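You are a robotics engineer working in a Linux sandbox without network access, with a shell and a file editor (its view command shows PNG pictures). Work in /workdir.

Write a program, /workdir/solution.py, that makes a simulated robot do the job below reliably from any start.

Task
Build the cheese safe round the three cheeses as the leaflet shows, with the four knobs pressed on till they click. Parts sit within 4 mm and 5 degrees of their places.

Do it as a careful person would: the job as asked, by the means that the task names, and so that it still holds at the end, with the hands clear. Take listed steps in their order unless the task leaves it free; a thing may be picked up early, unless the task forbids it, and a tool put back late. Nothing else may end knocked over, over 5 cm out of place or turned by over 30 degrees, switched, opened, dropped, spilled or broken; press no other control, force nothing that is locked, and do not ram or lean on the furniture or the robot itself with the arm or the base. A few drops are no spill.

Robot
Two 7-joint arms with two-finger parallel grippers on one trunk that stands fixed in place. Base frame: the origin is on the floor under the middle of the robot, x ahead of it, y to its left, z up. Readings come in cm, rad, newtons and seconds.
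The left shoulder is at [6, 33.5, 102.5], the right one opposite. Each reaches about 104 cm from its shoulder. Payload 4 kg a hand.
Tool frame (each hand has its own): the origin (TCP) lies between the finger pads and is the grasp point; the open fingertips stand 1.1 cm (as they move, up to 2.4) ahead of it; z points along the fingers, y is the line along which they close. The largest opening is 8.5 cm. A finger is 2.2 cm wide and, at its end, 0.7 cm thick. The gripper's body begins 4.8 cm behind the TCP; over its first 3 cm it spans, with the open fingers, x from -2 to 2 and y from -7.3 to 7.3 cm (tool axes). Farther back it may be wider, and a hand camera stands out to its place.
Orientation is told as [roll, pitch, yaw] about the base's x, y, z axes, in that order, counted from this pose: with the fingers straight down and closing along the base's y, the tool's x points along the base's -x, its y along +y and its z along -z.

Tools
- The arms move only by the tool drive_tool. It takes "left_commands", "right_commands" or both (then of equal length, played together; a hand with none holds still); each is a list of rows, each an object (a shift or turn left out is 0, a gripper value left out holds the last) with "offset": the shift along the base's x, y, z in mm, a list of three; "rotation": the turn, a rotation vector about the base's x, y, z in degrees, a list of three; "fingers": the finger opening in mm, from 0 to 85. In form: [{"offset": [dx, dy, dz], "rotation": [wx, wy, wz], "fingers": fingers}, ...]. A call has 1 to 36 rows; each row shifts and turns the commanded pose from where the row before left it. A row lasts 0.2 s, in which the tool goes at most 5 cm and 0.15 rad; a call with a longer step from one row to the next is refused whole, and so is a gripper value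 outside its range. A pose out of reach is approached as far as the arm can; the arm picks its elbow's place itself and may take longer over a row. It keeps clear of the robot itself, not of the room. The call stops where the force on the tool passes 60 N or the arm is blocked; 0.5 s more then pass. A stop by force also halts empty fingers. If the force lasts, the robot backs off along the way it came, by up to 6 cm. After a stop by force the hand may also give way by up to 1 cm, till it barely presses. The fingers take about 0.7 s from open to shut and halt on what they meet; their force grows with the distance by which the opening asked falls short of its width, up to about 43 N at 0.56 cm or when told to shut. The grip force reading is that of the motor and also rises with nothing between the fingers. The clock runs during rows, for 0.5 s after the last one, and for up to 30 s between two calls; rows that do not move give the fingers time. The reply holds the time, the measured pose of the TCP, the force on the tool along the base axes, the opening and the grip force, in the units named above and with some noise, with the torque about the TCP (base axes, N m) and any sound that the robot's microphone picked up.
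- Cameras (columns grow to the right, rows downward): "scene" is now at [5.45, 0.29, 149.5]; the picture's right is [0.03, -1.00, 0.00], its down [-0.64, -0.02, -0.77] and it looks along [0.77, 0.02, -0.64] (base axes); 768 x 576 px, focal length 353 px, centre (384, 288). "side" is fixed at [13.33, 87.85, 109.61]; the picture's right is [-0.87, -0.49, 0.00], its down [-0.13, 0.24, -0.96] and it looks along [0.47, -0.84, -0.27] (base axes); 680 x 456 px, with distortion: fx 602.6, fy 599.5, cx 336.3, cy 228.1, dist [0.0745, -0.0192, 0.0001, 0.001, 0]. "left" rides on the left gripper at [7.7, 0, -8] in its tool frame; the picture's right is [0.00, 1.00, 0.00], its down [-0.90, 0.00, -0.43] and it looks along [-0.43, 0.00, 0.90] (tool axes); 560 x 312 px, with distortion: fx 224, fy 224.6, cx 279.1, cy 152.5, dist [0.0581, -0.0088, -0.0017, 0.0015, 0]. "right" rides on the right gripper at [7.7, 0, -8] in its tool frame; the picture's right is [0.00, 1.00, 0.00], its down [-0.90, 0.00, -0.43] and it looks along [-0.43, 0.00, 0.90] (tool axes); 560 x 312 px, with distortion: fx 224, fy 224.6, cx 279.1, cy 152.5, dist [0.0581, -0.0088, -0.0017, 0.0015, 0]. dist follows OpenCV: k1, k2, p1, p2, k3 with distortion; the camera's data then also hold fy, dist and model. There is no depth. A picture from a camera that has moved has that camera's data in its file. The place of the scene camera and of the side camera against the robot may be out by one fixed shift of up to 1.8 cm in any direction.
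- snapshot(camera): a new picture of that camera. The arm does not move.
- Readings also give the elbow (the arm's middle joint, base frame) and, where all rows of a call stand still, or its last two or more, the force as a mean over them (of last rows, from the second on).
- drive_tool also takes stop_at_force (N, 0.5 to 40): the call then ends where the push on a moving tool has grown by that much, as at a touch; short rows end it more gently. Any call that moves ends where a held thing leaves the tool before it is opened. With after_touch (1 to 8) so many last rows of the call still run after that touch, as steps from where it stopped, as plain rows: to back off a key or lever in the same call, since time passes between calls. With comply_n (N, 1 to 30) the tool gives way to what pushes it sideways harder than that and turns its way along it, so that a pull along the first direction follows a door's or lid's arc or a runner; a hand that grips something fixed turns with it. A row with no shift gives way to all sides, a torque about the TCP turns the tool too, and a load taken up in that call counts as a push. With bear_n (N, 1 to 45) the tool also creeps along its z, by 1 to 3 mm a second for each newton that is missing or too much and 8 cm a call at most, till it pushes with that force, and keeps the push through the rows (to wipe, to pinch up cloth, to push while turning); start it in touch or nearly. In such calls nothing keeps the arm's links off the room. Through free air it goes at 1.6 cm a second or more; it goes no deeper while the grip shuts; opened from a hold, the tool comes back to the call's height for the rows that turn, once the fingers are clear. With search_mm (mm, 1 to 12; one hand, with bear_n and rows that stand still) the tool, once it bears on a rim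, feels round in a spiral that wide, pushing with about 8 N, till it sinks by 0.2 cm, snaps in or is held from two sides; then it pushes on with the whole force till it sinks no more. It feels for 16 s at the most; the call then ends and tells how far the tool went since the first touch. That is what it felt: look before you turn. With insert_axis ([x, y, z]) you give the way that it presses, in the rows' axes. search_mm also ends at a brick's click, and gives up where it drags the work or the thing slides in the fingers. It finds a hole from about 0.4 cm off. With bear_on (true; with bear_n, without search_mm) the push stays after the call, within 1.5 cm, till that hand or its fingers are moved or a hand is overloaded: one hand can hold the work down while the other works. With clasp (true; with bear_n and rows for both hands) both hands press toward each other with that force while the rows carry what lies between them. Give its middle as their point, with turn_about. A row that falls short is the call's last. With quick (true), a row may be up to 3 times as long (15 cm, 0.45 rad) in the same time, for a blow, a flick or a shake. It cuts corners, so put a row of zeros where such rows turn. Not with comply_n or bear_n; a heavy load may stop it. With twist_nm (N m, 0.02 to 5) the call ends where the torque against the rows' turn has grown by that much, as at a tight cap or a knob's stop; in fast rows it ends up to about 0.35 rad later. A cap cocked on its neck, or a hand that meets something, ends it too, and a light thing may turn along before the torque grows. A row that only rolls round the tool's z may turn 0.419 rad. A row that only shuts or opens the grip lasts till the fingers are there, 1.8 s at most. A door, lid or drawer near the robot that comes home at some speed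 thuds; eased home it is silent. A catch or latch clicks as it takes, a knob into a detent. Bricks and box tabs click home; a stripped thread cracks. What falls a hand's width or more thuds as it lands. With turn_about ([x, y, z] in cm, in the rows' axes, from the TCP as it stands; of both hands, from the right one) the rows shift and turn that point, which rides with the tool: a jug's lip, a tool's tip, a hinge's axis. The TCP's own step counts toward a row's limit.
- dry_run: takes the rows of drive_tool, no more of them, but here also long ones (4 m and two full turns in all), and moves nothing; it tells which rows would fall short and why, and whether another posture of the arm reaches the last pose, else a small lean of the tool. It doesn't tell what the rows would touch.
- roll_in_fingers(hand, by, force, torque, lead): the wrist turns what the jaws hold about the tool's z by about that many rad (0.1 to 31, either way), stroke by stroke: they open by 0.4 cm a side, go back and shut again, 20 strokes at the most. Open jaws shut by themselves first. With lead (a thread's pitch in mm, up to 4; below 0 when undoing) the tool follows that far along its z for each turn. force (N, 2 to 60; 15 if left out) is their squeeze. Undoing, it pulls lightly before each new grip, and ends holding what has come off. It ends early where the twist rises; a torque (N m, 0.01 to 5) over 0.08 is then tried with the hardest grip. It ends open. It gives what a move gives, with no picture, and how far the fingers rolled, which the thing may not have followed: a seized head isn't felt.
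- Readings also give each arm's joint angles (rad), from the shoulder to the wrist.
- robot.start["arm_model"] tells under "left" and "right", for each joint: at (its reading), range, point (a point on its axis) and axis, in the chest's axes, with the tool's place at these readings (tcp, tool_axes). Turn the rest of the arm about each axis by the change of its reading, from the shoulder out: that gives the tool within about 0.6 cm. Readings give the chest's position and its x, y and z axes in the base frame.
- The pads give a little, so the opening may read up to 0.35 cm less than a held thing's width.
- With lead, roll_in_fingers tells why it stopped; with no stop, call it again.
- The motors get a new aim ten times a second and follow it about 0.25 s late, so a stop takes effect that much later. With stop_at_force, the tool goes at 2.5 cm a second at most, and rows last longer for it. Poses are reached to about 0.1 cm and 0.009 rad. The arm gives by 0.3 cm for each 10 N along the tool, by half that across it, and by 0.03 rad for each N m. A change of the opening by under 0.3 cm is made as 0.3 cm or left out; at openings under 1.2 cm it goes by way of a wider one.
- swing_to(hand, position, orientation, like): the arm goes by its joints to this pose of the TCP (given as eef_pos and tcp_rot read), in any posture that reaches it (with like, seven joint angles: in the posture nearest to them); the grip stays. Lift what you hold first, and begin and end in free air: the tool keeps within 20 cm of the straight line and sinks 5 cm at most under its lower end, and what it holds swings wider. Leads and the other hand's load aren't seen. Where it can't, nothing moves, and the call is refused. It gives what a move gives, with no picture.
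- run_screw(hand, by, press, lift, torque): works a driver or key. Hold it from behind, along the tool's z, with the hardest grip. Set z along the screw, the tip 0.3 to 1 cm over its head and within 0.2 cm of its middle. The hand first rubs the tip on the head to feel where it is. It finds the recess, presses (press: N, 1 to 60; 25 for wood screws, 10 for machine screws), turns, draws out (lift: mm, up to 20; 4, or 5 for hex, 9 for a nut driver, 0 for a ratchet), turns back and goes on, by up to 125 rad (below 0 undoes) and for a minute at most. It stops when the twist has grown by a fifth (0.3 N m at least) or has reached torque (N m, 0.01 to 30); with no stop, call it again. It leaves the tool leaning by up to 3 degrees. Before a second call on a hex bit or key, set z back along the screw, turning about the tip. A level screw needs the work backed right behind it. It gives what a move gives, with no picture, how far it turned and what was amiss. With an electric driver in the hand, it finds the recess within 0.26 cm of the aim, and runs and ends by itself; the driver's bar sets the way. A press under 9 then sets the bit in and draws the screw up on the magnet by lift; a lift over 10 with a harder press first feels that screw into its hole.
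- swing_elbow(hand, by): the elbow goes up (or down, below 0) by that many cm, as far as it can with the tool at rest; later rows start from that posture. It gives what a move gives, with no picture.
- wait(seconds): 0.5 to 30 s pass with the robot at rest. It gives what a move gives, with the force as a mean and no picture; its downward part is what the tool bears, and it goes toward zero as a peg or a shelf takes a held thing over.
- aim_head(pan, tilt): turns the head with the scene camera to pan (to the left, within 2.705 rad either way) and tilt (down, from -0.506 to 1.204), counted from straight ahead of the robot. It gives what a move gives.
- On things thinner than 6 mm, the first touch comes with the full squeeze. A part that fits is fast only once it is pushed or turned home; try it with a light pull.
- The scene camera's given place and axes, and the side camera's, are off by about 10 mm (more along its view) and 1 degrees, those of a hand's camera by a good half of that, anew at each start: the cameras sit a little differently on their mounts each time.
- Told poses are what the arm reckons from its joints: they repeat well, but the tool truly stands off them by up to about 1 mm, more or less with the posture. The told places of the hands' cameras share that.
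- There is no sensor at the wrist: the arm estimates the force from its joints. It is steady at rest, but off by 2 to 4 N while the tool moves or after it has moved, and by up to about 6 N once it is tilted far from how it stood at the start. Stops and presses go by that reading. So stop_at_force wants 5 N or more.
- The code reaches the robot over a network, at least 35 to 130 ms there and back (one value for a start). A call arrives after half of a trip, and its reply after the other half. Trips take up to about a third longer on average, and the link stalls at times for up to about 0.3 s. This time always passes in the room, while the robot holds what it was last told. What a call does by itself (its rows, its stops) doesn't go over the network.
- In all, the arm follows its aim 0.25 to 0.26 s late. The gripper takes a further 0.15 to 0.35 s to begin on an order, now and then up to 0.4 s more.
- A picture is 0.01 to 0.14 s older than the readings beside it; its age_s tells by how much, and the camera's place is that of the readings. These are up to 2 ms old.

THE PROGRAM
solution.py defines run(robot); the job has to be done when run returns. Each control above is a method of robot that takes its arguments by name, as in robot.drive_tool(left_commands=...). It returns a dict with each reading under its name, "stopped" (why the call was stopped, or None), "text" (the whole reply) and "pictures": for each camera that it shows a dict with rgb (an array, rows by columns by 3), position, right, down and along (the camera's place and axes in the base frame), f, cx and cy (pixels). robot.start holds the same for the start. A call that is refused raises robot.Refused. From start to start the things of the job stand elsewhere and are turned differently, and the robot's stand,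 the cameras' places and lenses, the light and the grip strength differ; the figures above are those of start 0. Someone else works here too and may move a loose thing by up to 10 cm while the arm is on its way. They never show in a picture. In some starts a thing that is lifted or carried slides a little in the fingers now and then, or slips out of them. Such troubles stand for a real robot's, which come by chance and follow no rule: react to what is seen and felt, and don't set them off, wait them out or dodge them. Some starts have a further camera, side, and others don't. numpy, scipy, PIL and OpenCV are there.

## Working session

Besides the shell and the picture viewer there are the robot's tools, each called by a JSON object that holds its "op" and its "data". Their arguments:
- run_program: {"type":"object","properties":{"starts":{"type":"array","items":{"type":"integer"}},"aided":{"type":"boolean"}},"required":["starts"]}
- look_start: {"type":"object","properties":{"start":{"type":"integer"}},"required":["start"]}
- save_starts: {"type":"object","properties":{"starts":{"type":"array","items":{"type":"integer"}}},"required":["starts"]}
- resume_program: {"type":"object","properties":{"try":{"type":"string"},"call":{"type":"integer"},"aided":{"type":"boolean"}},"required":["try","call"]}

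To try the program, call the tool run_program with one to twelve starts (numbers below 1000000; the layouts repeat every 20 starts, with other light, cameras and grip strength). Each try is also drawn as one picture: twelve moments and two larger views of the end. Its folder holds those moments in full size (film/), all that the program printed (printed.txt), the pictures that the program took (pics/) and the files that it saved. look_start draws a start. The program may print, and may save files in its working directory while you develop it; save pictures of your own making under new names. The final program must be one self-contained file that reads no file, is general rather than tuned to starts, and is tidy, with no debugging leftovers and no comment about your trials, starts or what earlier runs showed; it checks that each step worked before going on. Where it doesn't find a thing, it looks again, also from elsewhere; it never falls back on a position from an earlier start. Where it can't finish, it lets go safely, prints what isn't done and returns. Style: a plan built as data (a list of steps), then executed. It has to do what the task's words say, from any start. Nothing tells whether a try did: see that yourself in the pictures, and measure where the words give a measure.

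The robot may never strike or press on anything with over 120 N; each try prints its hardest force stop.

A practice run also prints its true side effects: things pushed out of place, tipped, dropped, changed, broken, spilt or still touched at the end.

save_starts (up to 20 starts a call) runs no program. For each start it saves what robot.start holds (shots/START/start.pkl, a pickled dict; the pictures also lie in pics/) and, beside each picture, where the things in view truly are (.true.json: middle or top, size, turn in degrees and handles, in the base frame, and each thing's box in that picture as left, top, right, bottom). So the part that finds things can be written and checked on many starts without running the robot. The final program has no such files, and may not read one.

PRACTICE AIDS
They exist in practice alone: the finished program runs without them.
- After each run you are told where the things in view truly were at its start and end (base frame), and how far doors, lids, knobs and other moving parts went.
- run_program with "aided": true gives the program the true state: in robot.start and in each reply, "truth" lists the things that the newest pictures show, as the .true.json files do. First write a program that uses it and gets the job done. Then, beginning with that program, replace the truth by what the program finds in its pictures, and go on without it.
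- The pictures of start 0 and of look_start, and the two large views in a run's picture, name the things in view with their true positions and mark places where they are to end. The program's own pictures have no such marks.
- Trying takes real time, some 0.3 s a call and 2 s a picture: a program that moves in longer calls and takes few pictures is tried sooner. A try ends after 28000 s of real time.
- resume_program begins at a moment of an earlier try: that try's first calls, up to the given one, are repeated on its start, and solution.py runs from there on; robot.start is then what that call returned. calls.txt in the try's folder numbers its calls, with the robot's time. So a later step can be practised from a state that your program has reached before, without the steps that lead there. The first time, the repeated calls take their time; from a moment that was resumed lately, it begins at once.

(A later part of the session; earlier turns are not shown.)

{"op": "run_program", "data": {"starts": [40,41,42,43,48,49,50,51,53,55,57,58], "aided": false}}

```text
start 40: the program ran to its end; ended at 1136 s after 856 calls; force stops 0; side effects: none; picture: runs/042_start40/film.png
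truly, at the start (base frame, cm): cheese safe floor middle [67.4, 3.0, 75.3], turned -104.0 degrees; grooved post middle [58.7, -20.6, 81.4], turned -92.0 degrees; grooved post middle [58.5, -25.8, 81.4], turned -2.0 degrees; grooved post middle [58.3, -31.0, 81.4], turned -92.0 degrees; grooved post middle [58.2, -36.2, 81.4], turned -2.0 degrees; gauze panel middle [64.5, -28.6, 79.3], turned -92.0 degrees; gauze panel middle [68.5, -28.7, 79.3], turned -92.0 degrees; gauze panel middle [72.5, -28.8, 79.3], turned -92.0 degrees; sliding gauze door middle [76.8, -29.0, 81.1], turned -92.0 degrees; small camembert middle [57.2, 48.2, 75.7], turned -12.0 degrees; blue cheese wedge middle [55.6, 40.5, 76.0], turned -12.0 degrees; waxed gouda block middle [54.2, 33.8, 75.7], turned -12.0 degrees; cheese safe roof middle [71.1, 37.8, 76.5], turned -102.0 degrees; brass knob middle [52.5, -20.4, 75.4], turned -92.0 degrees; brass knob middle [52.3, -25.6, 75.4], turned -92.0 degrees; brass knob middle [52.1, -30.8, 75.4], turned -92.0 degrees
truly, at the end (base frame, cm): cheese safe floor middle [54.9, 6.4, 75.3], turned -104.0 degrees; grooved post middle [60.2, -2.3, 81.9], turned -104.0 degrees; grooved post middle [63.6, 11.6, 81.9], turned -14.0 degrees; grooved post middle [49.7, 15.1, 81.9], turned 76.0 degrees; grooved post middle [46.3, 1.1, 81.9], turned 166.0 degrees; gauze panel middle [56.7, 13.4, 81.5], turned -14.0 degrees; gauze panel middle [61.9, 4.6, 81.5], turned -104.0 degrees; gauze panel middle [53.3, -0.6, 81.5], turned -14.0 degrees; sliding gauze door middle [47.9, 8.1, 83.3], turned -104.0 degrees; small camembert middle [57.9, 8.5, 77.9], turned -25.0 degrees; blue cheese wedge middle [56.4, 2.4, 78.2], turned -14.0 degrees; waxed gouda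 block middle [51.6, 7.0, 77.9], turned 77.0 degrees; cheese safe roof middle [55.0, 6.4, 88.7], turned -104.0 degrees; brass knob middle [64.4, 12.1, 88.9], turned -170.0 degrees; brass knob middle [60.7, -3.1, 88.9], turned -115.0 degrees; brass knob middle [49.2, 15.8, 88.9], turned -167.0 degrees
The cheese safe is built.

start 41: the program ran to its end; ended at 1125 s after 830 calls; force stops 0; side effects: none; picture: runs/042_start41/film.png
truly, at the start (base frame, cm): cheese safe floor middle [53.8, 2.2, 75.3], turned -65.0 degrees; grooved post middle [44.3, -24.8, 81.4], turned -91.0 degrees; grooved post middle [44.3, -30.0, 81.4], turned -1.0 degrees; grooved post middle [44.2, -35.2, 81.4], turned -91.0 degrees; grooved post middle [44.2, -40.4, 81.4], turned -1.0 degrees; gauze panel middle [50.4, -32.7, 79.3], turned -91.0 degrees; gauze panel middle [54.4, -32.7, 79.3], turned -91.0 degrees; gauze panel middle [58.4, -32.7, 79.3], turned -91.0 degrees; sliding gauze door middle [62.7, -32.8, 81.1], turned -91.0 degrees; small camembert middle [42.5, 41.6, 75.7], turned -4.0 degrees; blue cheese wedge middle [42.0, 33.8, 76.0], turned -4.0 degrees; waxed gouda block middle [41.5, 26.9, 75.7], turned -4.0 degrees; cheese safe roof middle [57.7, 33.3, 76.5], turned -94.0 degrees; brass knob middle [38.1, -24.7, 75.4], turned -91.0 degrees; brass knob middle [38.1, -29.9, 75.4], turned -91.0 degrees; brass knob middle [38.0, -35.1, 75.4], turned -91.0 degrees
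truly, at the end (base frame, cm): cheese safe floor middle [52.6, 1.6, 75.3], turned -64.0 degrees; grooved post middle [56.0, 11.2, 82.0], turned 25.0 degrees; grooved post middle [62.3, -1.7, 81.9], turned -64.0 degrees; grooved post middle [49.3, -8.0, 81.9], turned -154.0 degrees; grooved post middle [43.0, 4.9, 81.9], turned 116.0 degrees; gauze panel middle [49.5, 8.1, 81.5], turned -154.0 degrees; gauze panel middle [59.1, 4.7, 81.5], turned -64.0 degrees; gauze panel middle [55.8, -4.8, 81.5], turned -154.0 degrees; sliding gauze door middle [46.2, -1.5, 83.3], turned -64.0 degrees; small camembert middle [53.6, 5.3, 77.9], turned -7.0 degrees; blue cheese wedge middle [56.3, -0.4, 78.2], turned 26.0 degrees; waxed gouda block middle [49.6, 0.1, 77.9], turned 115.0 degrees; cheese safe roof middle [52.7, 1.6, 88.7], turned -64.0 degrees; brass knob middle [56.3, 12.0, 88.9], turned -125.0 degrees; brass knob middle [63.1, -2.0, 88.9], turned -95.0 degrees; brass knob middle [49.0, -8.8, 88.9], turned -155.0 degrees
The cheese safe is built.

start 42: the program ran to its end; ended at 1012 s after 739 calls; force stops 0; side effects: none; picture: runs/042_start42/film.png
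truly, at the start (base frame, cm): cheese safe floor middle [62.1, 5.4, 75.3], turned -89.0 degrees; grooved post middle [55.3, -21.0, 81.4], turned -90.0 degrees; grooved post middle [55.3, -26.2, 81.4], turned 0.0 degrees; grooved post middle [55.2, -31.4, 81.4], turned -90.0 degrees; grooved post middle [55.2, -36.6, 81.4], turned 0.0 degrees; gauze panel middle [61.3, -28.8, 79.3], turned -90.0 degrees; gauze panel middle [65.3, -28.8, 79.3], turned -90.0 degrees; gauze panel middle [69.3, -28.9, 79.3], turned -90.0 degrees; sliding gauze door middle [73.6, -28.9, 81.1], turned -90.0 degrees; small camembert middle [48.8, 42.6, 75.7], turned 15.0 degrees; blue cheese wedge middle [50.8, 35.1, 76.0], turned 15.0 degrees; waxed gouda block middle [52.5, 28.4, 75.7], turned 15.0 degrees; cheese safe roof middle [65.8, 39.5, 76.5], turned -75.0 degrees; brass knob middle [49.1, -21.0, 75.4], turned -90.0 degrees; brass knob middle [49.0, -26.2, 75.4], turned -90.0 degrees; brass knob middle [49.0, -31.4, 75.4], turned -90.0 degrees
truly, at the end (base frame, cm): cheese safe floor middle [52.8, 4.3, 75.3], turned -92.0 degrees; grooved post middle [60.4, 11.2, 81.9], turned -2.0 degrees; grooved post middle [41.3, 25.2, 75.1], turned 156.0 degrees; grooved post middle [59.7, -3.2, 81.9], turned -92.0 degrees; grooved post middle [52.2, 8.6, 80.3], turned 89.0 degrees; gauze panel middle [53.4, 13.0, 81.5], turned 164.0 degrees; gauze panel middle [60.2, 5.4, 83.2], turned 0.0 degrees; gauze panel middle [50.3, -2.8, 76.8], turned -42.0 degrees; sliding gauze door middle [73.7, -28.9, 81.1], turned -90.0 degrees; small camembert middle [55.5, 7.0, 77.9], turned 12.0 degrees; blue cheese wedge middle [55.5, 1.8, 78.2], turned -22.0 degrees; waxed gouda block middle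 [51.5, 7.8, 77.9], turned 78.0 degrees; cheese safe roof middle [65.7, 39.6, 76.5], turned -76.0 degrees; brass knob middle [49.1, -21.0, 75.4], turned -90.0 degrees; brass knob middle [49.1, -26.2, 75.4], turned -90.0 degrees; brass knob middle [49.0, -31.4, 75.4], turned -90.0 degrees
Stopped: the safe is not where it was seen. Not done: put on the roof; slide in the door; press on the back left knob; press on the back right knob; press on the front left knob; press on the front right knob; take the hands clear

start 43: the program ran to its end; ended at 1082 s after 837 calls; force stops 0; side effects: none; picture: runs/042_start43/film.png
truly, at the start (base frame, cm): cheese safe floor middle [52.3, -6.6, 75.3], turned -86.0 degrees; grooved post middle [44.6, -28.3, 81.4], turned -79.0 degrees; grooved post middle [45.6, -33.4, 81.4], turned 11.0 degrees; grooved post middle [46.5, -38.6, 81.4], turned -79.0 degrees; grooved post middle [47.5, -43.7, 81.4], turned 11.0 degrees; gauze panel middle [52.0, -34.9, 79.3], turned -79.0 degrees; gauze panel middle [56.0, -34.1, 79.3], turned -79.0 degrees; gauze panel middle [59.9, -33.4, 79.3], turned -79.0 degrees; sliding gauze door middle [64.1, -32.6, 81.1], turned -79.0 degrees; small camembert middle [40.4, 35.5, 75.7], turned -7.0 degrees; blue cheese wedge middle [39.5, 27.7, 76.0], turned -7.0 degrees; waxed gouda block middle [38.7, 20.9, 75.7], turned -7.0 degrees; cheese safe roof middle [55.1, 26.4, 76.5], turned -97.0 degrees; brass knob middle [38.5, -29.5, 75.4], turned -79.0 degrees; brass knob middle [39.5, -34.6, 75.4], turned -79.0 degrees; brass knob middle [40.4, -39.7, 75.4], turned -79.0 degrees
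truly, at the end (base frame, cm): cheese safe floor middle [52.3, -6.6, 75.3], turned -86.0 degrees; grooved post middle [60.0, -13.2, 81.9], turned -86.0 degrees; grooved post middle [58.9, 1.2, 81.9], turned 5.0 degrees; grooved post middle [45.7, -14.3, 81.9], turned -176.0 degrees; grooved post middle [44.6, 0.1, 81.9], turned 94.0 degrees; gauze panel middle [52.9, -13.7, 81.5], turned 4.0 degrees; gauze panel middle [51.8, 0.5, 81.5], turned 4.0 degrees; gauze panel middle [59.5, -6.0, 81.5], turned -86.0 degrees; sliding gauze door middle [45.1, -7.1, 83.3], turned -85.0 degrees; small camembert middle [54.4, -3.7, 77.9], turned -2.0 degrees; blue cheese wedge middle [54.9, -9.8, 78.2], turned 4.0 degrees; waxed gouda block middle [48.9, -6.9, 77.9], turned 94.0 degrees; cheese safe roof middle [52.3, -6.6, 88.7], turned -86.0 degrees; brass knob middle [45.1, -15.0, 88.9], turned -12.0 degrees; brass knob middle [59.5, 1.8, 88.9], turned -75.0 degrees; brass knob middle [60.7, -13.7, 88.9], turned -74.0 degrees
The cheese safe is built.

start 48: the program ran to its end; ended at 921 s after 703 calls; force stops 0; side effects: none; picture: runs/042_start48/film.png
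truly, at the start (base frame, cm): cheese safe floor middle [57.3, 4.9, 75.3], turned -84.0 degrees; grooved post middle [50.8, -19.8, 81.4], turned -101.0 degrees; grooved post middle [49.8, -24.9, 81.4], turned -11.0 degrees; grooved post middle [48.8, -30.0, 81.4], turned -101.0 degrees; grooved post middle [47.7, -35.1, 81.4], turned -11.0 degrees; gauze panel middle [55.2, -28.6, 79.3], turned -101.0 degrees; gauze panel middle [59.2, -29.4, 79.3], turned -101.0 degrees; gauze panel middle [63.1, -30.2, 79.3], turned -101.0 degrees; sliding gauze door middle [67.3, -31.0, 81.1], turned -101.0 degrees; small camembert middle [49.1, 44.5, 75.7], turned -15.0 degrees; blue cheese wedge middle [47.0, 37.0, 76.0], turned -15.0 degrees; waxed gouda block middle [45.3, 30.3, 75.7], turned -15.0 degrees; cheese safe roof middle [62.4, 33.4, 76.5], turned -105.0 degrees; brass knob middle [44.7, -18.6, 75.4], turned -101.0 degrees; brass knob middle [43.7, -23.7, 75.4], turned -101.0 degrees; brass knob middle [42.7, -28.8, 75.4], turned -101.0 degrees
truly, at the end (base frame, cm): cheese safe floor middle [54.2, 7.1, 75.3], turned -87.0 degrees; grooved post middle [61.0, 14.6, 81.9], turned 3.0 degrees; grooved post middle [46.6, 14.0, 81.9], turned 93.0 degrees; grooved post middle [61.7, 0.2, 81.9], turned -88.0 degrees; grooved post middle [47.3, -0.4, 81.9], turned -178.0 degrees; gauze panel middle [43.3, 6.2, 76.8], turned -177.0 degrees; gauze panel middle [59.2, -29.4, 79.3], turned -101.0 degrees; gauze panel middle [63.1, -30.2, 79.3], turned -101.0 degrees; sliding gauze door middle [67.3, -31.0, 81.1], turned -101.0 degrees; small camembert middle [56.4, 9.9, 77.9], turned -12.0 degrees; blue cheese wedge middle [56.8, 3.9, 78.2], turned 2.0 degrees; waxed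 gouda block middle [50.8, 7.0, 77.9], turned 93.0 degrees; cheese safe roof middle [62.4, 33.4, 76.5], turned -105.0 degrees; brass knob middle [44.7, -18.6, 75.4], turned -101.0 degrees; brass knob middle [43.7, -23.7, 75.4], turned -101.0 degrees; brass knob middle [42.7, -28.8, 75.4], turned -101.0 degrees
Stopped: the panel is not where it was seen. Not done: slide in the left panel; slide in the back panel; slide in the right panel; put on the roof; slide in the door; press on the back left knob; press on the back right knob; press on the front left knob; press on the front right knob; take the hands clear

start 49: the program ran to its end; ended at 1112 s after 823 calls; force stops 0; side effects: none; picture: runs/042_start49/film.png
truly, at the start (base frame, cm): cheese safe floor middle [53.9, -5.1, 75.3], turned -91.0 degrees; grooved post middle [45.0, -29.6, 81.4], turned -97.0 degrees; grooved post middle [44.4, -34.7, 81.4], turned -7.0 degrees; grooved post middle [43.8, -39.9, 81.4], turned -97.0 degrees; grooved post middle [43.2, -45.1, 81.4], turned -7.0 degrees; gauze panel middle [50.2, -38.1, 79.3], turned -97.0 degrees; gauze panel middle [54.1, -38.5, 79.3], turned -97.0 degrees; gauze panel middle [58.1, -39.0, 79.3], turned -97.0 degrees; sliding gauze door middle [62.4, -39.5, 81.1], turned -97.0 degrees; small camembert middle [42.2, 36.2, 75.7], turned -10.0 degrees; blue cheese wedge middle [40.8, 28.5, 76.0], turned -10.0 degrees; waxed gouda block middle [39.6, 21.7, 75.7], turned -10.0 degrees; cheese safe roof middle [56.4, 26.2, 76.5], turned -100.0 degrees; brass knob middle [38.9, -28.9, 75.4], turned -97.0 degrees; brass knob middle [38.3, -34.0, 75.4], turned -97.0 degrees; brass knob middle [37.6, -39.2, 75.4], turned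 -97.0 degrees
truly, at the end (base frame, cm): cheese safe floor middle [53.9, -5.0, 75.3], turned -91.0 degrees; grooved post middle [60.9, -12.4, 81.9], turned -91.0 degrees; grooved post middle [61.3, 2.0, 81.9], turned -1.0 degrees; grooved post middle [46.5, -12.1, 81.9], turned 179.0 degrees; grooved post middle [46.9, 2.3, 81.9], turned 88.0 degrees; gauze panel middle [54.1, 2.1, 81.5], turned 179.0 degrees; gauze panel middle [61.1, -5.3, 81.5], turned -92.0 degrees; gauze panel middle [53.7, -12.2, 81.5], turned 178.0 degrees; sliding gauze door middle [46.7, -4.9, 83.3], turned -92.0 degrees; small camembert middle [56.4, -2.3, 77.9], turned -11.0 degrees; blue cheese wedge middle [56.2, -8.7, 78.2], turned -1.0 degrees; waxed gouda block middle [50.4, -4.9, 77.9], turned 88.0 degrees; cheese safe roof middle [53.9, -5.0, 88.7], turned -91.0 degrees; brass knob middle [61.9, 2.6, 88.9], turned -98.0 degrees; brass knob middle [46.3, 2.9, 88.9], turned -158.0 degrees; brass knob middle [45.9, -12.7, 88.9], turned -38.0 degrees
The cheese safe is built.

start 50: the program ran to its end; ended at 1040 s after 801 calls; force stops 0; side effects: none; picture: runs/042_start50/film.png
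truly, at the start (base frame, cm): cheese safe floor middle [53.7, 5.8, 75.3], turned -88.0 degrees; grooved post middle [44.5, -18.0, 81.4], turned -95.0 degrees; grooved post middle [44.0, -23.1, 81.4], turned -5.0 degrees; grooved post middle [43.5, -28.3, 81.4], turned -95.0 degrees; grooved post middle [43.1, -33.5, 81.4], turned -5.0 degrees; gauze panel middle [49.8, -26.3, 79.3], turned -95.0 degrees; gauze panel middle [53.8, -26.6, 79.3], turned -95.0 degrees; gauze panel middle [57.8, -27.0, 79.3], turned -95.0 degrees; sliding gauze door middle [62.1, -27.4, 81.1], turned -95.0 degrees; small camembert middle [39.0, 45.3, 75.7], turned 0.0 degrees; blue cheese wedge middle [39.0, 37.5, 76.0], turned 0.0 degrees; waxed gouda block middle [39.0, 30.6, 75.7], turned 0.0 degrees; cheese safe roof middle [54.7, 38.0, 76.5], turned -90.0 degrees; brass knob middle [38.3, -17.4, 75.4], turned -95.0 degrees; brass knob middle [37.8, -22.6, 75.4], turned -95.0 degrees; brass knob middle [37.4, -27.8, 75.4], turned -95.0 degrees
truly, at the end (base frame, cm): cheese safe floor middle [53.7, 5.8, 75.3], turned -88.0 degrees; grooved post middle [60.7, 13.1, 81.9], turned 2.0 degrees; grooved post middle [46.3, 12.8, 81.9], turned 91.0 degrees; grooved post middle [61.1, -1.3, 81.9], turned -88.0 degrees; grooved post middle [46.7, -1.6, 81.9], turned -179.0 degrees; gauze panel middle [53.5, 12.9, 81.5], turned -179.0 degrees; gauze panel middle [60.8, 5.9, 81.5], turned -88.0 degrees; gauze panel middle [54.0, -1.5, 81.5], turned -179.0 degrees; sliding gauze door middle [46.5, 5.5, 83.3], turned -88.0 degrees; small camembert middle [56.0, 8.6, 77.9], turned 2.0 degrees; blue cheese wedge middle [56.1, 2.3, 78.2], turned 2.0 degrees; waxed gouda block middle [50.3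, 5.7, 77.9], turned 91.0 degrees; cheese safe roof middle [53.7, 5.7, 88.7], turned -88.0 degrees; brass knob middle [61.3, 13.7, 88.9], turned -154.0 degrees; brass knob middle [61.7, -1.9, 88.9], turned -95.0 degrees; brass knob middle [45.7, 13.3, 88.9], turned -155.0 degrees
The cheese safe is built.

start 51: the program ran to its end; ended at 1192 s after 910 calls; force stops 0; side effects: none; picture: runs/042_start51/film.png
truly, at the start (base frame, cm): cheese safe floor middle [53.2, 5.3, 75.3], turned -82.0 degrees; grooved post middle [43.8, -21.0, 81.4], turned -78.0 degrees; grooved post middle [44.9, -26.1, 81.4], turned 12.0 degrees; grooved post middle [46.0, -31.2, 81.4], turned -78.0 degrees; grooved post middle [47.0, -36.3, 81.4], turned 12.0 degrees; gauze panel middle [51.4, -27.4, 79.3], turned -78.0 degrees; gauze panel middle [55.3, -26.6, 79.3], turned -78.0 degrees; gauze panel middle [59.2, -25.8, 79.3], turned -78.0 degrees; sliding gauze door middle [63.4, -24.9, 81.1], turned -78.0 degrees; small camembert middle [41.0, 44.0, 75.7], turned 1.0 degrees; blue cheese wedge middle [41.1, 36.2, 76.0], turned 1.0 degrees; waxed gouda block middle [41.2, 29.3, 75.7], turned 1.0 degrees; cheese safe roof middle [56.8, 36.9, 76.5], turned -89.0 degrees; brass knob middle [37.8, -22.3, 75.4], turned -78.0 degrees; brass knob middle [38.8, -27.3, 75.4], turned -78.0 degrees; brass knob middle [39.9, -32.4, 75.4], turned -78.0 degrees
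truly, at the end (base frame, cm): cheese safe floor middle [53.2, 5.3, 75.3], turned -82.0 degrees; grooved post middle [59.3, 13.4, 81.9], turned 8.0 degrees; grooved post middle [45.0, 11.4, 81.9], turned 99.0 degrees; grooved post middle [61.3, -0.8, 81.9], turned -81.0 degrees; grooved post middle [47.1, -2.9, 82.0], turned -172.0 degrees; gauze panel middle [54.3, -1.8, 81.5], turned 8.0 degrees; gauze panel middle [60.3, 6.3, 81.5], turned -82.0 degrees; gauze panel middle [52.2, 12.4, 81.5], turned 8.0 degrees; sliding gauze door middle [46.1, 4.2, 83.3], turned -82.0 degrees; small camembert middle [55.1, 8.3, 77.9], turned 9.0 degrees; blue cheese wedge middle [56.0, 2.2, 78.2], turned 8.0 degrees; waxed gouda block middle [49.9, 4.8, 77.9], turned 98.0 degrees; cheese safe roof middle [53.2, 5.3, 88.7], turned -82.0 degrees; brass knob middle [44.4, 11.9, 88.9], turned -71.0 degrees; brass knob middle [62.0, -1.3, 88.9], turned -68.0 degrees; brass knob middle [46.6, -3.5, 88.9], turned -60.0 degrees
The cheese safe is built.

start 53: the program ran to its end; ended at 1114 s after 807 calls; force stops 0; side effects: none; picture: runs/042_start53/film.png
truly, at the start (base frame, cm): cheese safe floor middle [57.5, 0.2, 75.3], turned -68.0 degrees; grooved post middle [48.8, -22.9, 81.4], turned -83.0 degrees; grooved post middle [49.5, -28.0, 81.4], turned 7.0 degrees; grooved post middle [50.1, -33.2, 81.4], turned -83.0 degrees; grooved post middle [50.8, -38.4, 81.4], turned 7.0 degrees; gauze panel middle [55.8, -29.8, 79.3], turned -83.0 degrees; gauze panel middle [59.8, -29.3, 79.3], turned -83.0 degrees; gauze panel middle [63.8, -28.8, 79.3], turned -83.0 degrees; sliding gauze door middle [68.1, -28.3, 81.1], turned -83.0 degrees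; small camembert middle [44.1, 38.4, 75.7], turned -6.0 degrees; blue cheese wedge middle [43.3, 30.7, 76.0], turned -6.0 degrees; waxed gouda block middle [42.5, 23.8, 75.7], turned -6.0 degrees; cheese safe roof middle [58.9, 29.4, 76.5], turned -96.0 degrees; brass knob middle [42.7, -23.7, 75.4], turned -83.0 degrees; brass knob middle [43.3, -28.8, 75.4], turned -83.0 degrees; brass knob middle [44.0, -34.0, 75.4], turned -83.0 degrees
truly, at the end (base frame, cm): cheese safe floor middle [56.2, -5.4, 75.3], turned -69.0 degrees; grooved post middle [60.3, 3.9, 81.9], turned 21.0 degrees; grooved post middle [46.9, -1.2, 81.9], turned 110.0 degrees; grooved post middle [65.5, -9.5, 81.9], turned -69.0 degrees; grooved post middle [52.0, -14.7, 81.9], turned -159.0 degrees; gauze panel middle [62.9, -2.8, 81.5], turned -69.0 degrees; gauze panel middle [53.6, 1.3, 81.5], turned -159.0 degrees; gauze panel middle [58.8, -12.1, 81.5], turned -159.0 degrees; sliding gauze door middle [49.5, -8.0, 83.3], turned -69.0 degrees; small camembert middle [57.3, -2.0, 77.9], turned -16.0 degrees; blue cheese wedge middle [59.7, -7.6, 78.2], turned 21.0 degrees; waxed gouda block middle [53.0, -6.5, 77.9], turned 111.0 degrees; cheese safe roof middle [56.2, -5.4, 88.7], turned -69.0 degrees; brass knob middle [60.7, 4.7, 88.9], turned -92.0 degrees; brass knob middle [66.2, -9.9, 88.9], turned -91.0 degrees; brass knob middle [46.1, -0.9, 88.9], turned -121.0 degrees
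The cheese safe is built.

start 55: the program ran to its end; ended at 1789 s after 1328 calls; force stops 0; side effects: none; picture: runs/042_start55/film.png
truly, at the start (base frame, cm): cheese safe floor middle [62.3, 3.0, 75.3], turned -102.0 degrees; grooved post middle [55.9, -19.1, 81.4], turned -101.0 degrees; grooved post middle [54.9, -24.2, 81.4], turned -11.0 degrees; grooved post middle [53.9, -29.3, 81.4], turned -101.0 degrees; grooved post middle [52.9, -34.4, 81.4], turned -11.0 degrees; gauze panel middle [60.3, -27.9, 79.3], turned -101.0 degrees; gauze panel middle [64.3, -28.6, 79.3], turned -101.0 degrees; gauze panel middle [68.2, -29.4, 79.3], turned -101.0 degrees; sliding gauze door middle [72.4, -30.2, 81.1], turned -101.0 degrees; small camembert middle [52.2, 44.9, 75.7], turned -14.0 degrees; blue cheese wedge middle [50.3, 37.4, 76.0], turned -14.0 degrees; waxed gouda block middle [48.6, 30.7, 75.7], turned -14.0 degrees; cheese safe roof middle [65.6, 33.9, 76.5], turned -104.0 degrees; brass knob middle [49.8, -17.9, 75.4], turned -101.0 degrees; brass knob middle [48.8, -23.0, 75.4], turned -101.0 degrees; brass knob middle [47.8, -28.1, 75.4], turned -101.0 degrees
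truly, at the end (base frame, cm): cheese safe floor middle [51.8, 4.0, 75.3], turned -96.0 degrees; grooved post middle [58.2, -4.0, 81.9], turned -96.0 degrees; grooved post middle [59.7, 10.3, 81.9], turned -6.0 degrees; grooved post middle [43.9, -2.4, 81.9], turned 174.0 degrees; grooved post middle [45.4, 11.9, 81.9], turned 84.0 degrees; gauze panel middle [52.5, 11.1, 81.5], turned -6.0 degrees; gauze panel middle [58.9, 3.1, 81.5], turned -96.0 degrees; gauze panel middle [51.1, -3.2, 81.5], turned -6.0 degrees; sliding gauze door middle [81.5, -37.6, 74.2], turned -109.0 degrees; small camembert middle [54.6, 6.5, 77.9], turned -21.0 degrees; blue cheese wedge middle [53.8, 0.4, 78.2], turned -6.0 degrees; waxed gouda block middle [48.4, 4.3, 77.9], turned 83.0 degrees; cheese safe roof middle [51.8, 3.9, 88.7], turned -96.0 degrees; brass knob middle [49.9, -17.9, 75.4], turned -101.0 degrees; brass knob middle [48.9, -23.0, 75.4], turned -101.0 degrees; brass knob middle [47.9, -28.1, 75.4], turned -101.0 degrees
Stopped: the door would not go in. Not done: slide in the door; press on the back left knob; press on the back right knob; press on the front left knob; press on the front right knob; take the hands clear

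start 57: the program ran to its end; ended at 1472 s after 1092 calls; force stops 0; side effects: none; picture: runs/042_start57/film.png
truly, at the start (base frame, cm): cheese safe floor middle [48.8, -9.3, 75.3], turned -112.0 degrees; grooved post middle [39.5, -31.7, 81.4], turned -96.0 degrees; grooved post middle [38.9, -36.9, 81.4], turned -6.0 degrees; grooved post middle [38.3, -42.0, 81.4], turned -96.0 degrees; grooved post middle [37.8, -47.2, 81.4], turned -6.0 degrees; gauze panel middle [44.7, -40.1, 79.3], turned -96.0 degrees; gauze panel middle [48.7, -40.5, 79.3], turned -96.0 degrees; gauze panel middle [52.6, -41.0, 79.3], turned -96.0 degrees; sliding gauze door middle [56.9, -41.4, 81.1], turned -96.0 degrees; small camembert middle [33.4, 27.9, 75.7], turned -3.0 degrees; blue cheese wedge middle [33.0, 20.1, 76.0], turned -3.0 degrees; waxed gouda block middle [32.6, 13.2, 75.7], turned -3.0 degrees; cheese safe roof middle [48.7, 19.7, 76.5], turned -93.0 degrees; brass knob middle [33.3, -31.0, 75.4], turned -96.0 degrees; brass knob middle [32.7, -36.2, 75.4], turned -96.0 degrees; brass knob middle [32.2, -41.4, 75.4], turned -96.0 degrees
truly, at the end (base frame, cm): cheese safe floor middle [48.8, -9.3, 75.3], turned -112.0 degrees; grooved post middle [52.8, -18.7, 81.9], turned -112.0 degrees; grooved post middle [58.2, -5.4, 81.9], turned -22.0 degrees; grooved post middle [39.5, -13.3, 81.9], turned 158.0 degrees; grooved post middle [44.9, 0.1, 81.9], turned 68.0 degrees; gauze panel middle [51.6, -2.7, 81.5], turned -22.0 degrees; gauze panel middle [55.5, -12.0, 81.5], turned -112.0 degrees; gauze panel middle [46.1, -16.0, 81.5], turned -22.0 degrees; sliding gauze door middle [42.2, -6.6, 83.3], turned -112.0 degrees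; small camembert middle [52.2, -7.6, 77.9], turned -26.0 degrees; blue cheese wedge middle [49.7, -13.4, 78.2], turned -22.0 degrees; waxed gouda block middle [45.7, -8.0, 77.9], turned 68.0 degrees; cheese safe roof middle [48.8, -9.3, 88.7], turned -112.0 degrees; brass knob middle [59.0, -5.0, 88.9], turned -91.0 degrees; brass knob middle [38.7, -13.6, 88.9], turned 140.0 degrees; brass knob middle [44.6, 0.8, 88.9], turned -60.0 degrees
The cheese safe is built.

start 58: the program ran to its end; ended at 1203 s after 894 calls; force stops 0; side effects: none; picture: runs/042_start58/film.png
truly, at the start (base frame, cm): cheese safe floor middle [67.1, -2.9, 75.3], turned -90.0 degrees; grooved post middle [61.5, -29.7, 81.4], turned -97.0 degrees; grooved post middle [60.9, -34.9, 81.4], turned -7.0 degrees; grooved post middle [60.3, -40.1, 81.4], turned -97.0 degrees; grooved post middle [59.7, -45.2, 81.4], turned -7.0 degrees; gauze panel middle [66.7, -38.2, 79.3], turned -97.0 degrees; gauze panel middle [70.6, -38.7, 79.3], turned -97.0 degrees; gauze panel middle [74.6, -39.2, 79.3], turned -97.0 degrees; sliding gauze door middle [78.9, -39.7, 81.1], turned -97.0 degrees; small camembert middle [54.9, 35.8, 75.7], turned 1.0 degrees; blue cheese wedge middle [54.9, 28.0, 76.0], turned 1.0 degrees; waxed gouda block middle [55.0, 21.1, 75.7], turned 1.0 degrees; cheese safe roof middle [70.6, 28.6, 76.5], turned -89.0 degrees; brass knob middle [55.4, -29.0, 75.4], turned -97.0 degrees; brass knob middle [54.8, -34.2, 75.4], turned -97.0 degrees; brass knob middle [54.1, -39.3, 75.4], turned -97.0 degrees
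truly, at the end (base frame, cm): cheese safe floor middle [58.3, -2.6, 75.3], turned -91.0 degrees; grooved post middle [65.6, 4.5, 81.9], turned -2.0 degrees; grooved post middle [51.2, 4.8, 81.9], turned 88.0 degrees; grooved post middle [65.3, -9.9, 81.9], turned -91.0 degrees; grooved post middle [50.9, -9.6, 81.9], turned 179.0 degrees; gauze panel middle [58.5, 4.6, 81.5], turned 179.0 degrees; gauze panel middle [65.5, -2.7, 81.5], turned -91.0 degrees; gauze panel middle [58.1, -9.8, 81.5], turned 179.0 degrees; sliding gauze door middle [51.0, -2.5, 83.3], turned -91.0 degrees; small camembert middle [60.8, 0.2, 77.9], turned -1.0 degrees; blue cheese wedge middle [60.7, -6.1, 78.2], turned -2.0 degrees; waxed gouda block middle [54.9, -2.4, 77.9], turned 88.0 degrees; cheese safe roof middle [58.3, -2.6, 88.7], turned -91.0 degrees; brass knob middle [66.3, 5.1, 88.9], turned -69.0 degrees; brass knob middle [65.9, -10.5, 88.9], turned -98.0 degrees; brass knob middle [50.6, 5.4, 88.9], turned -98.0 degrees
The cheese safe is built.
```

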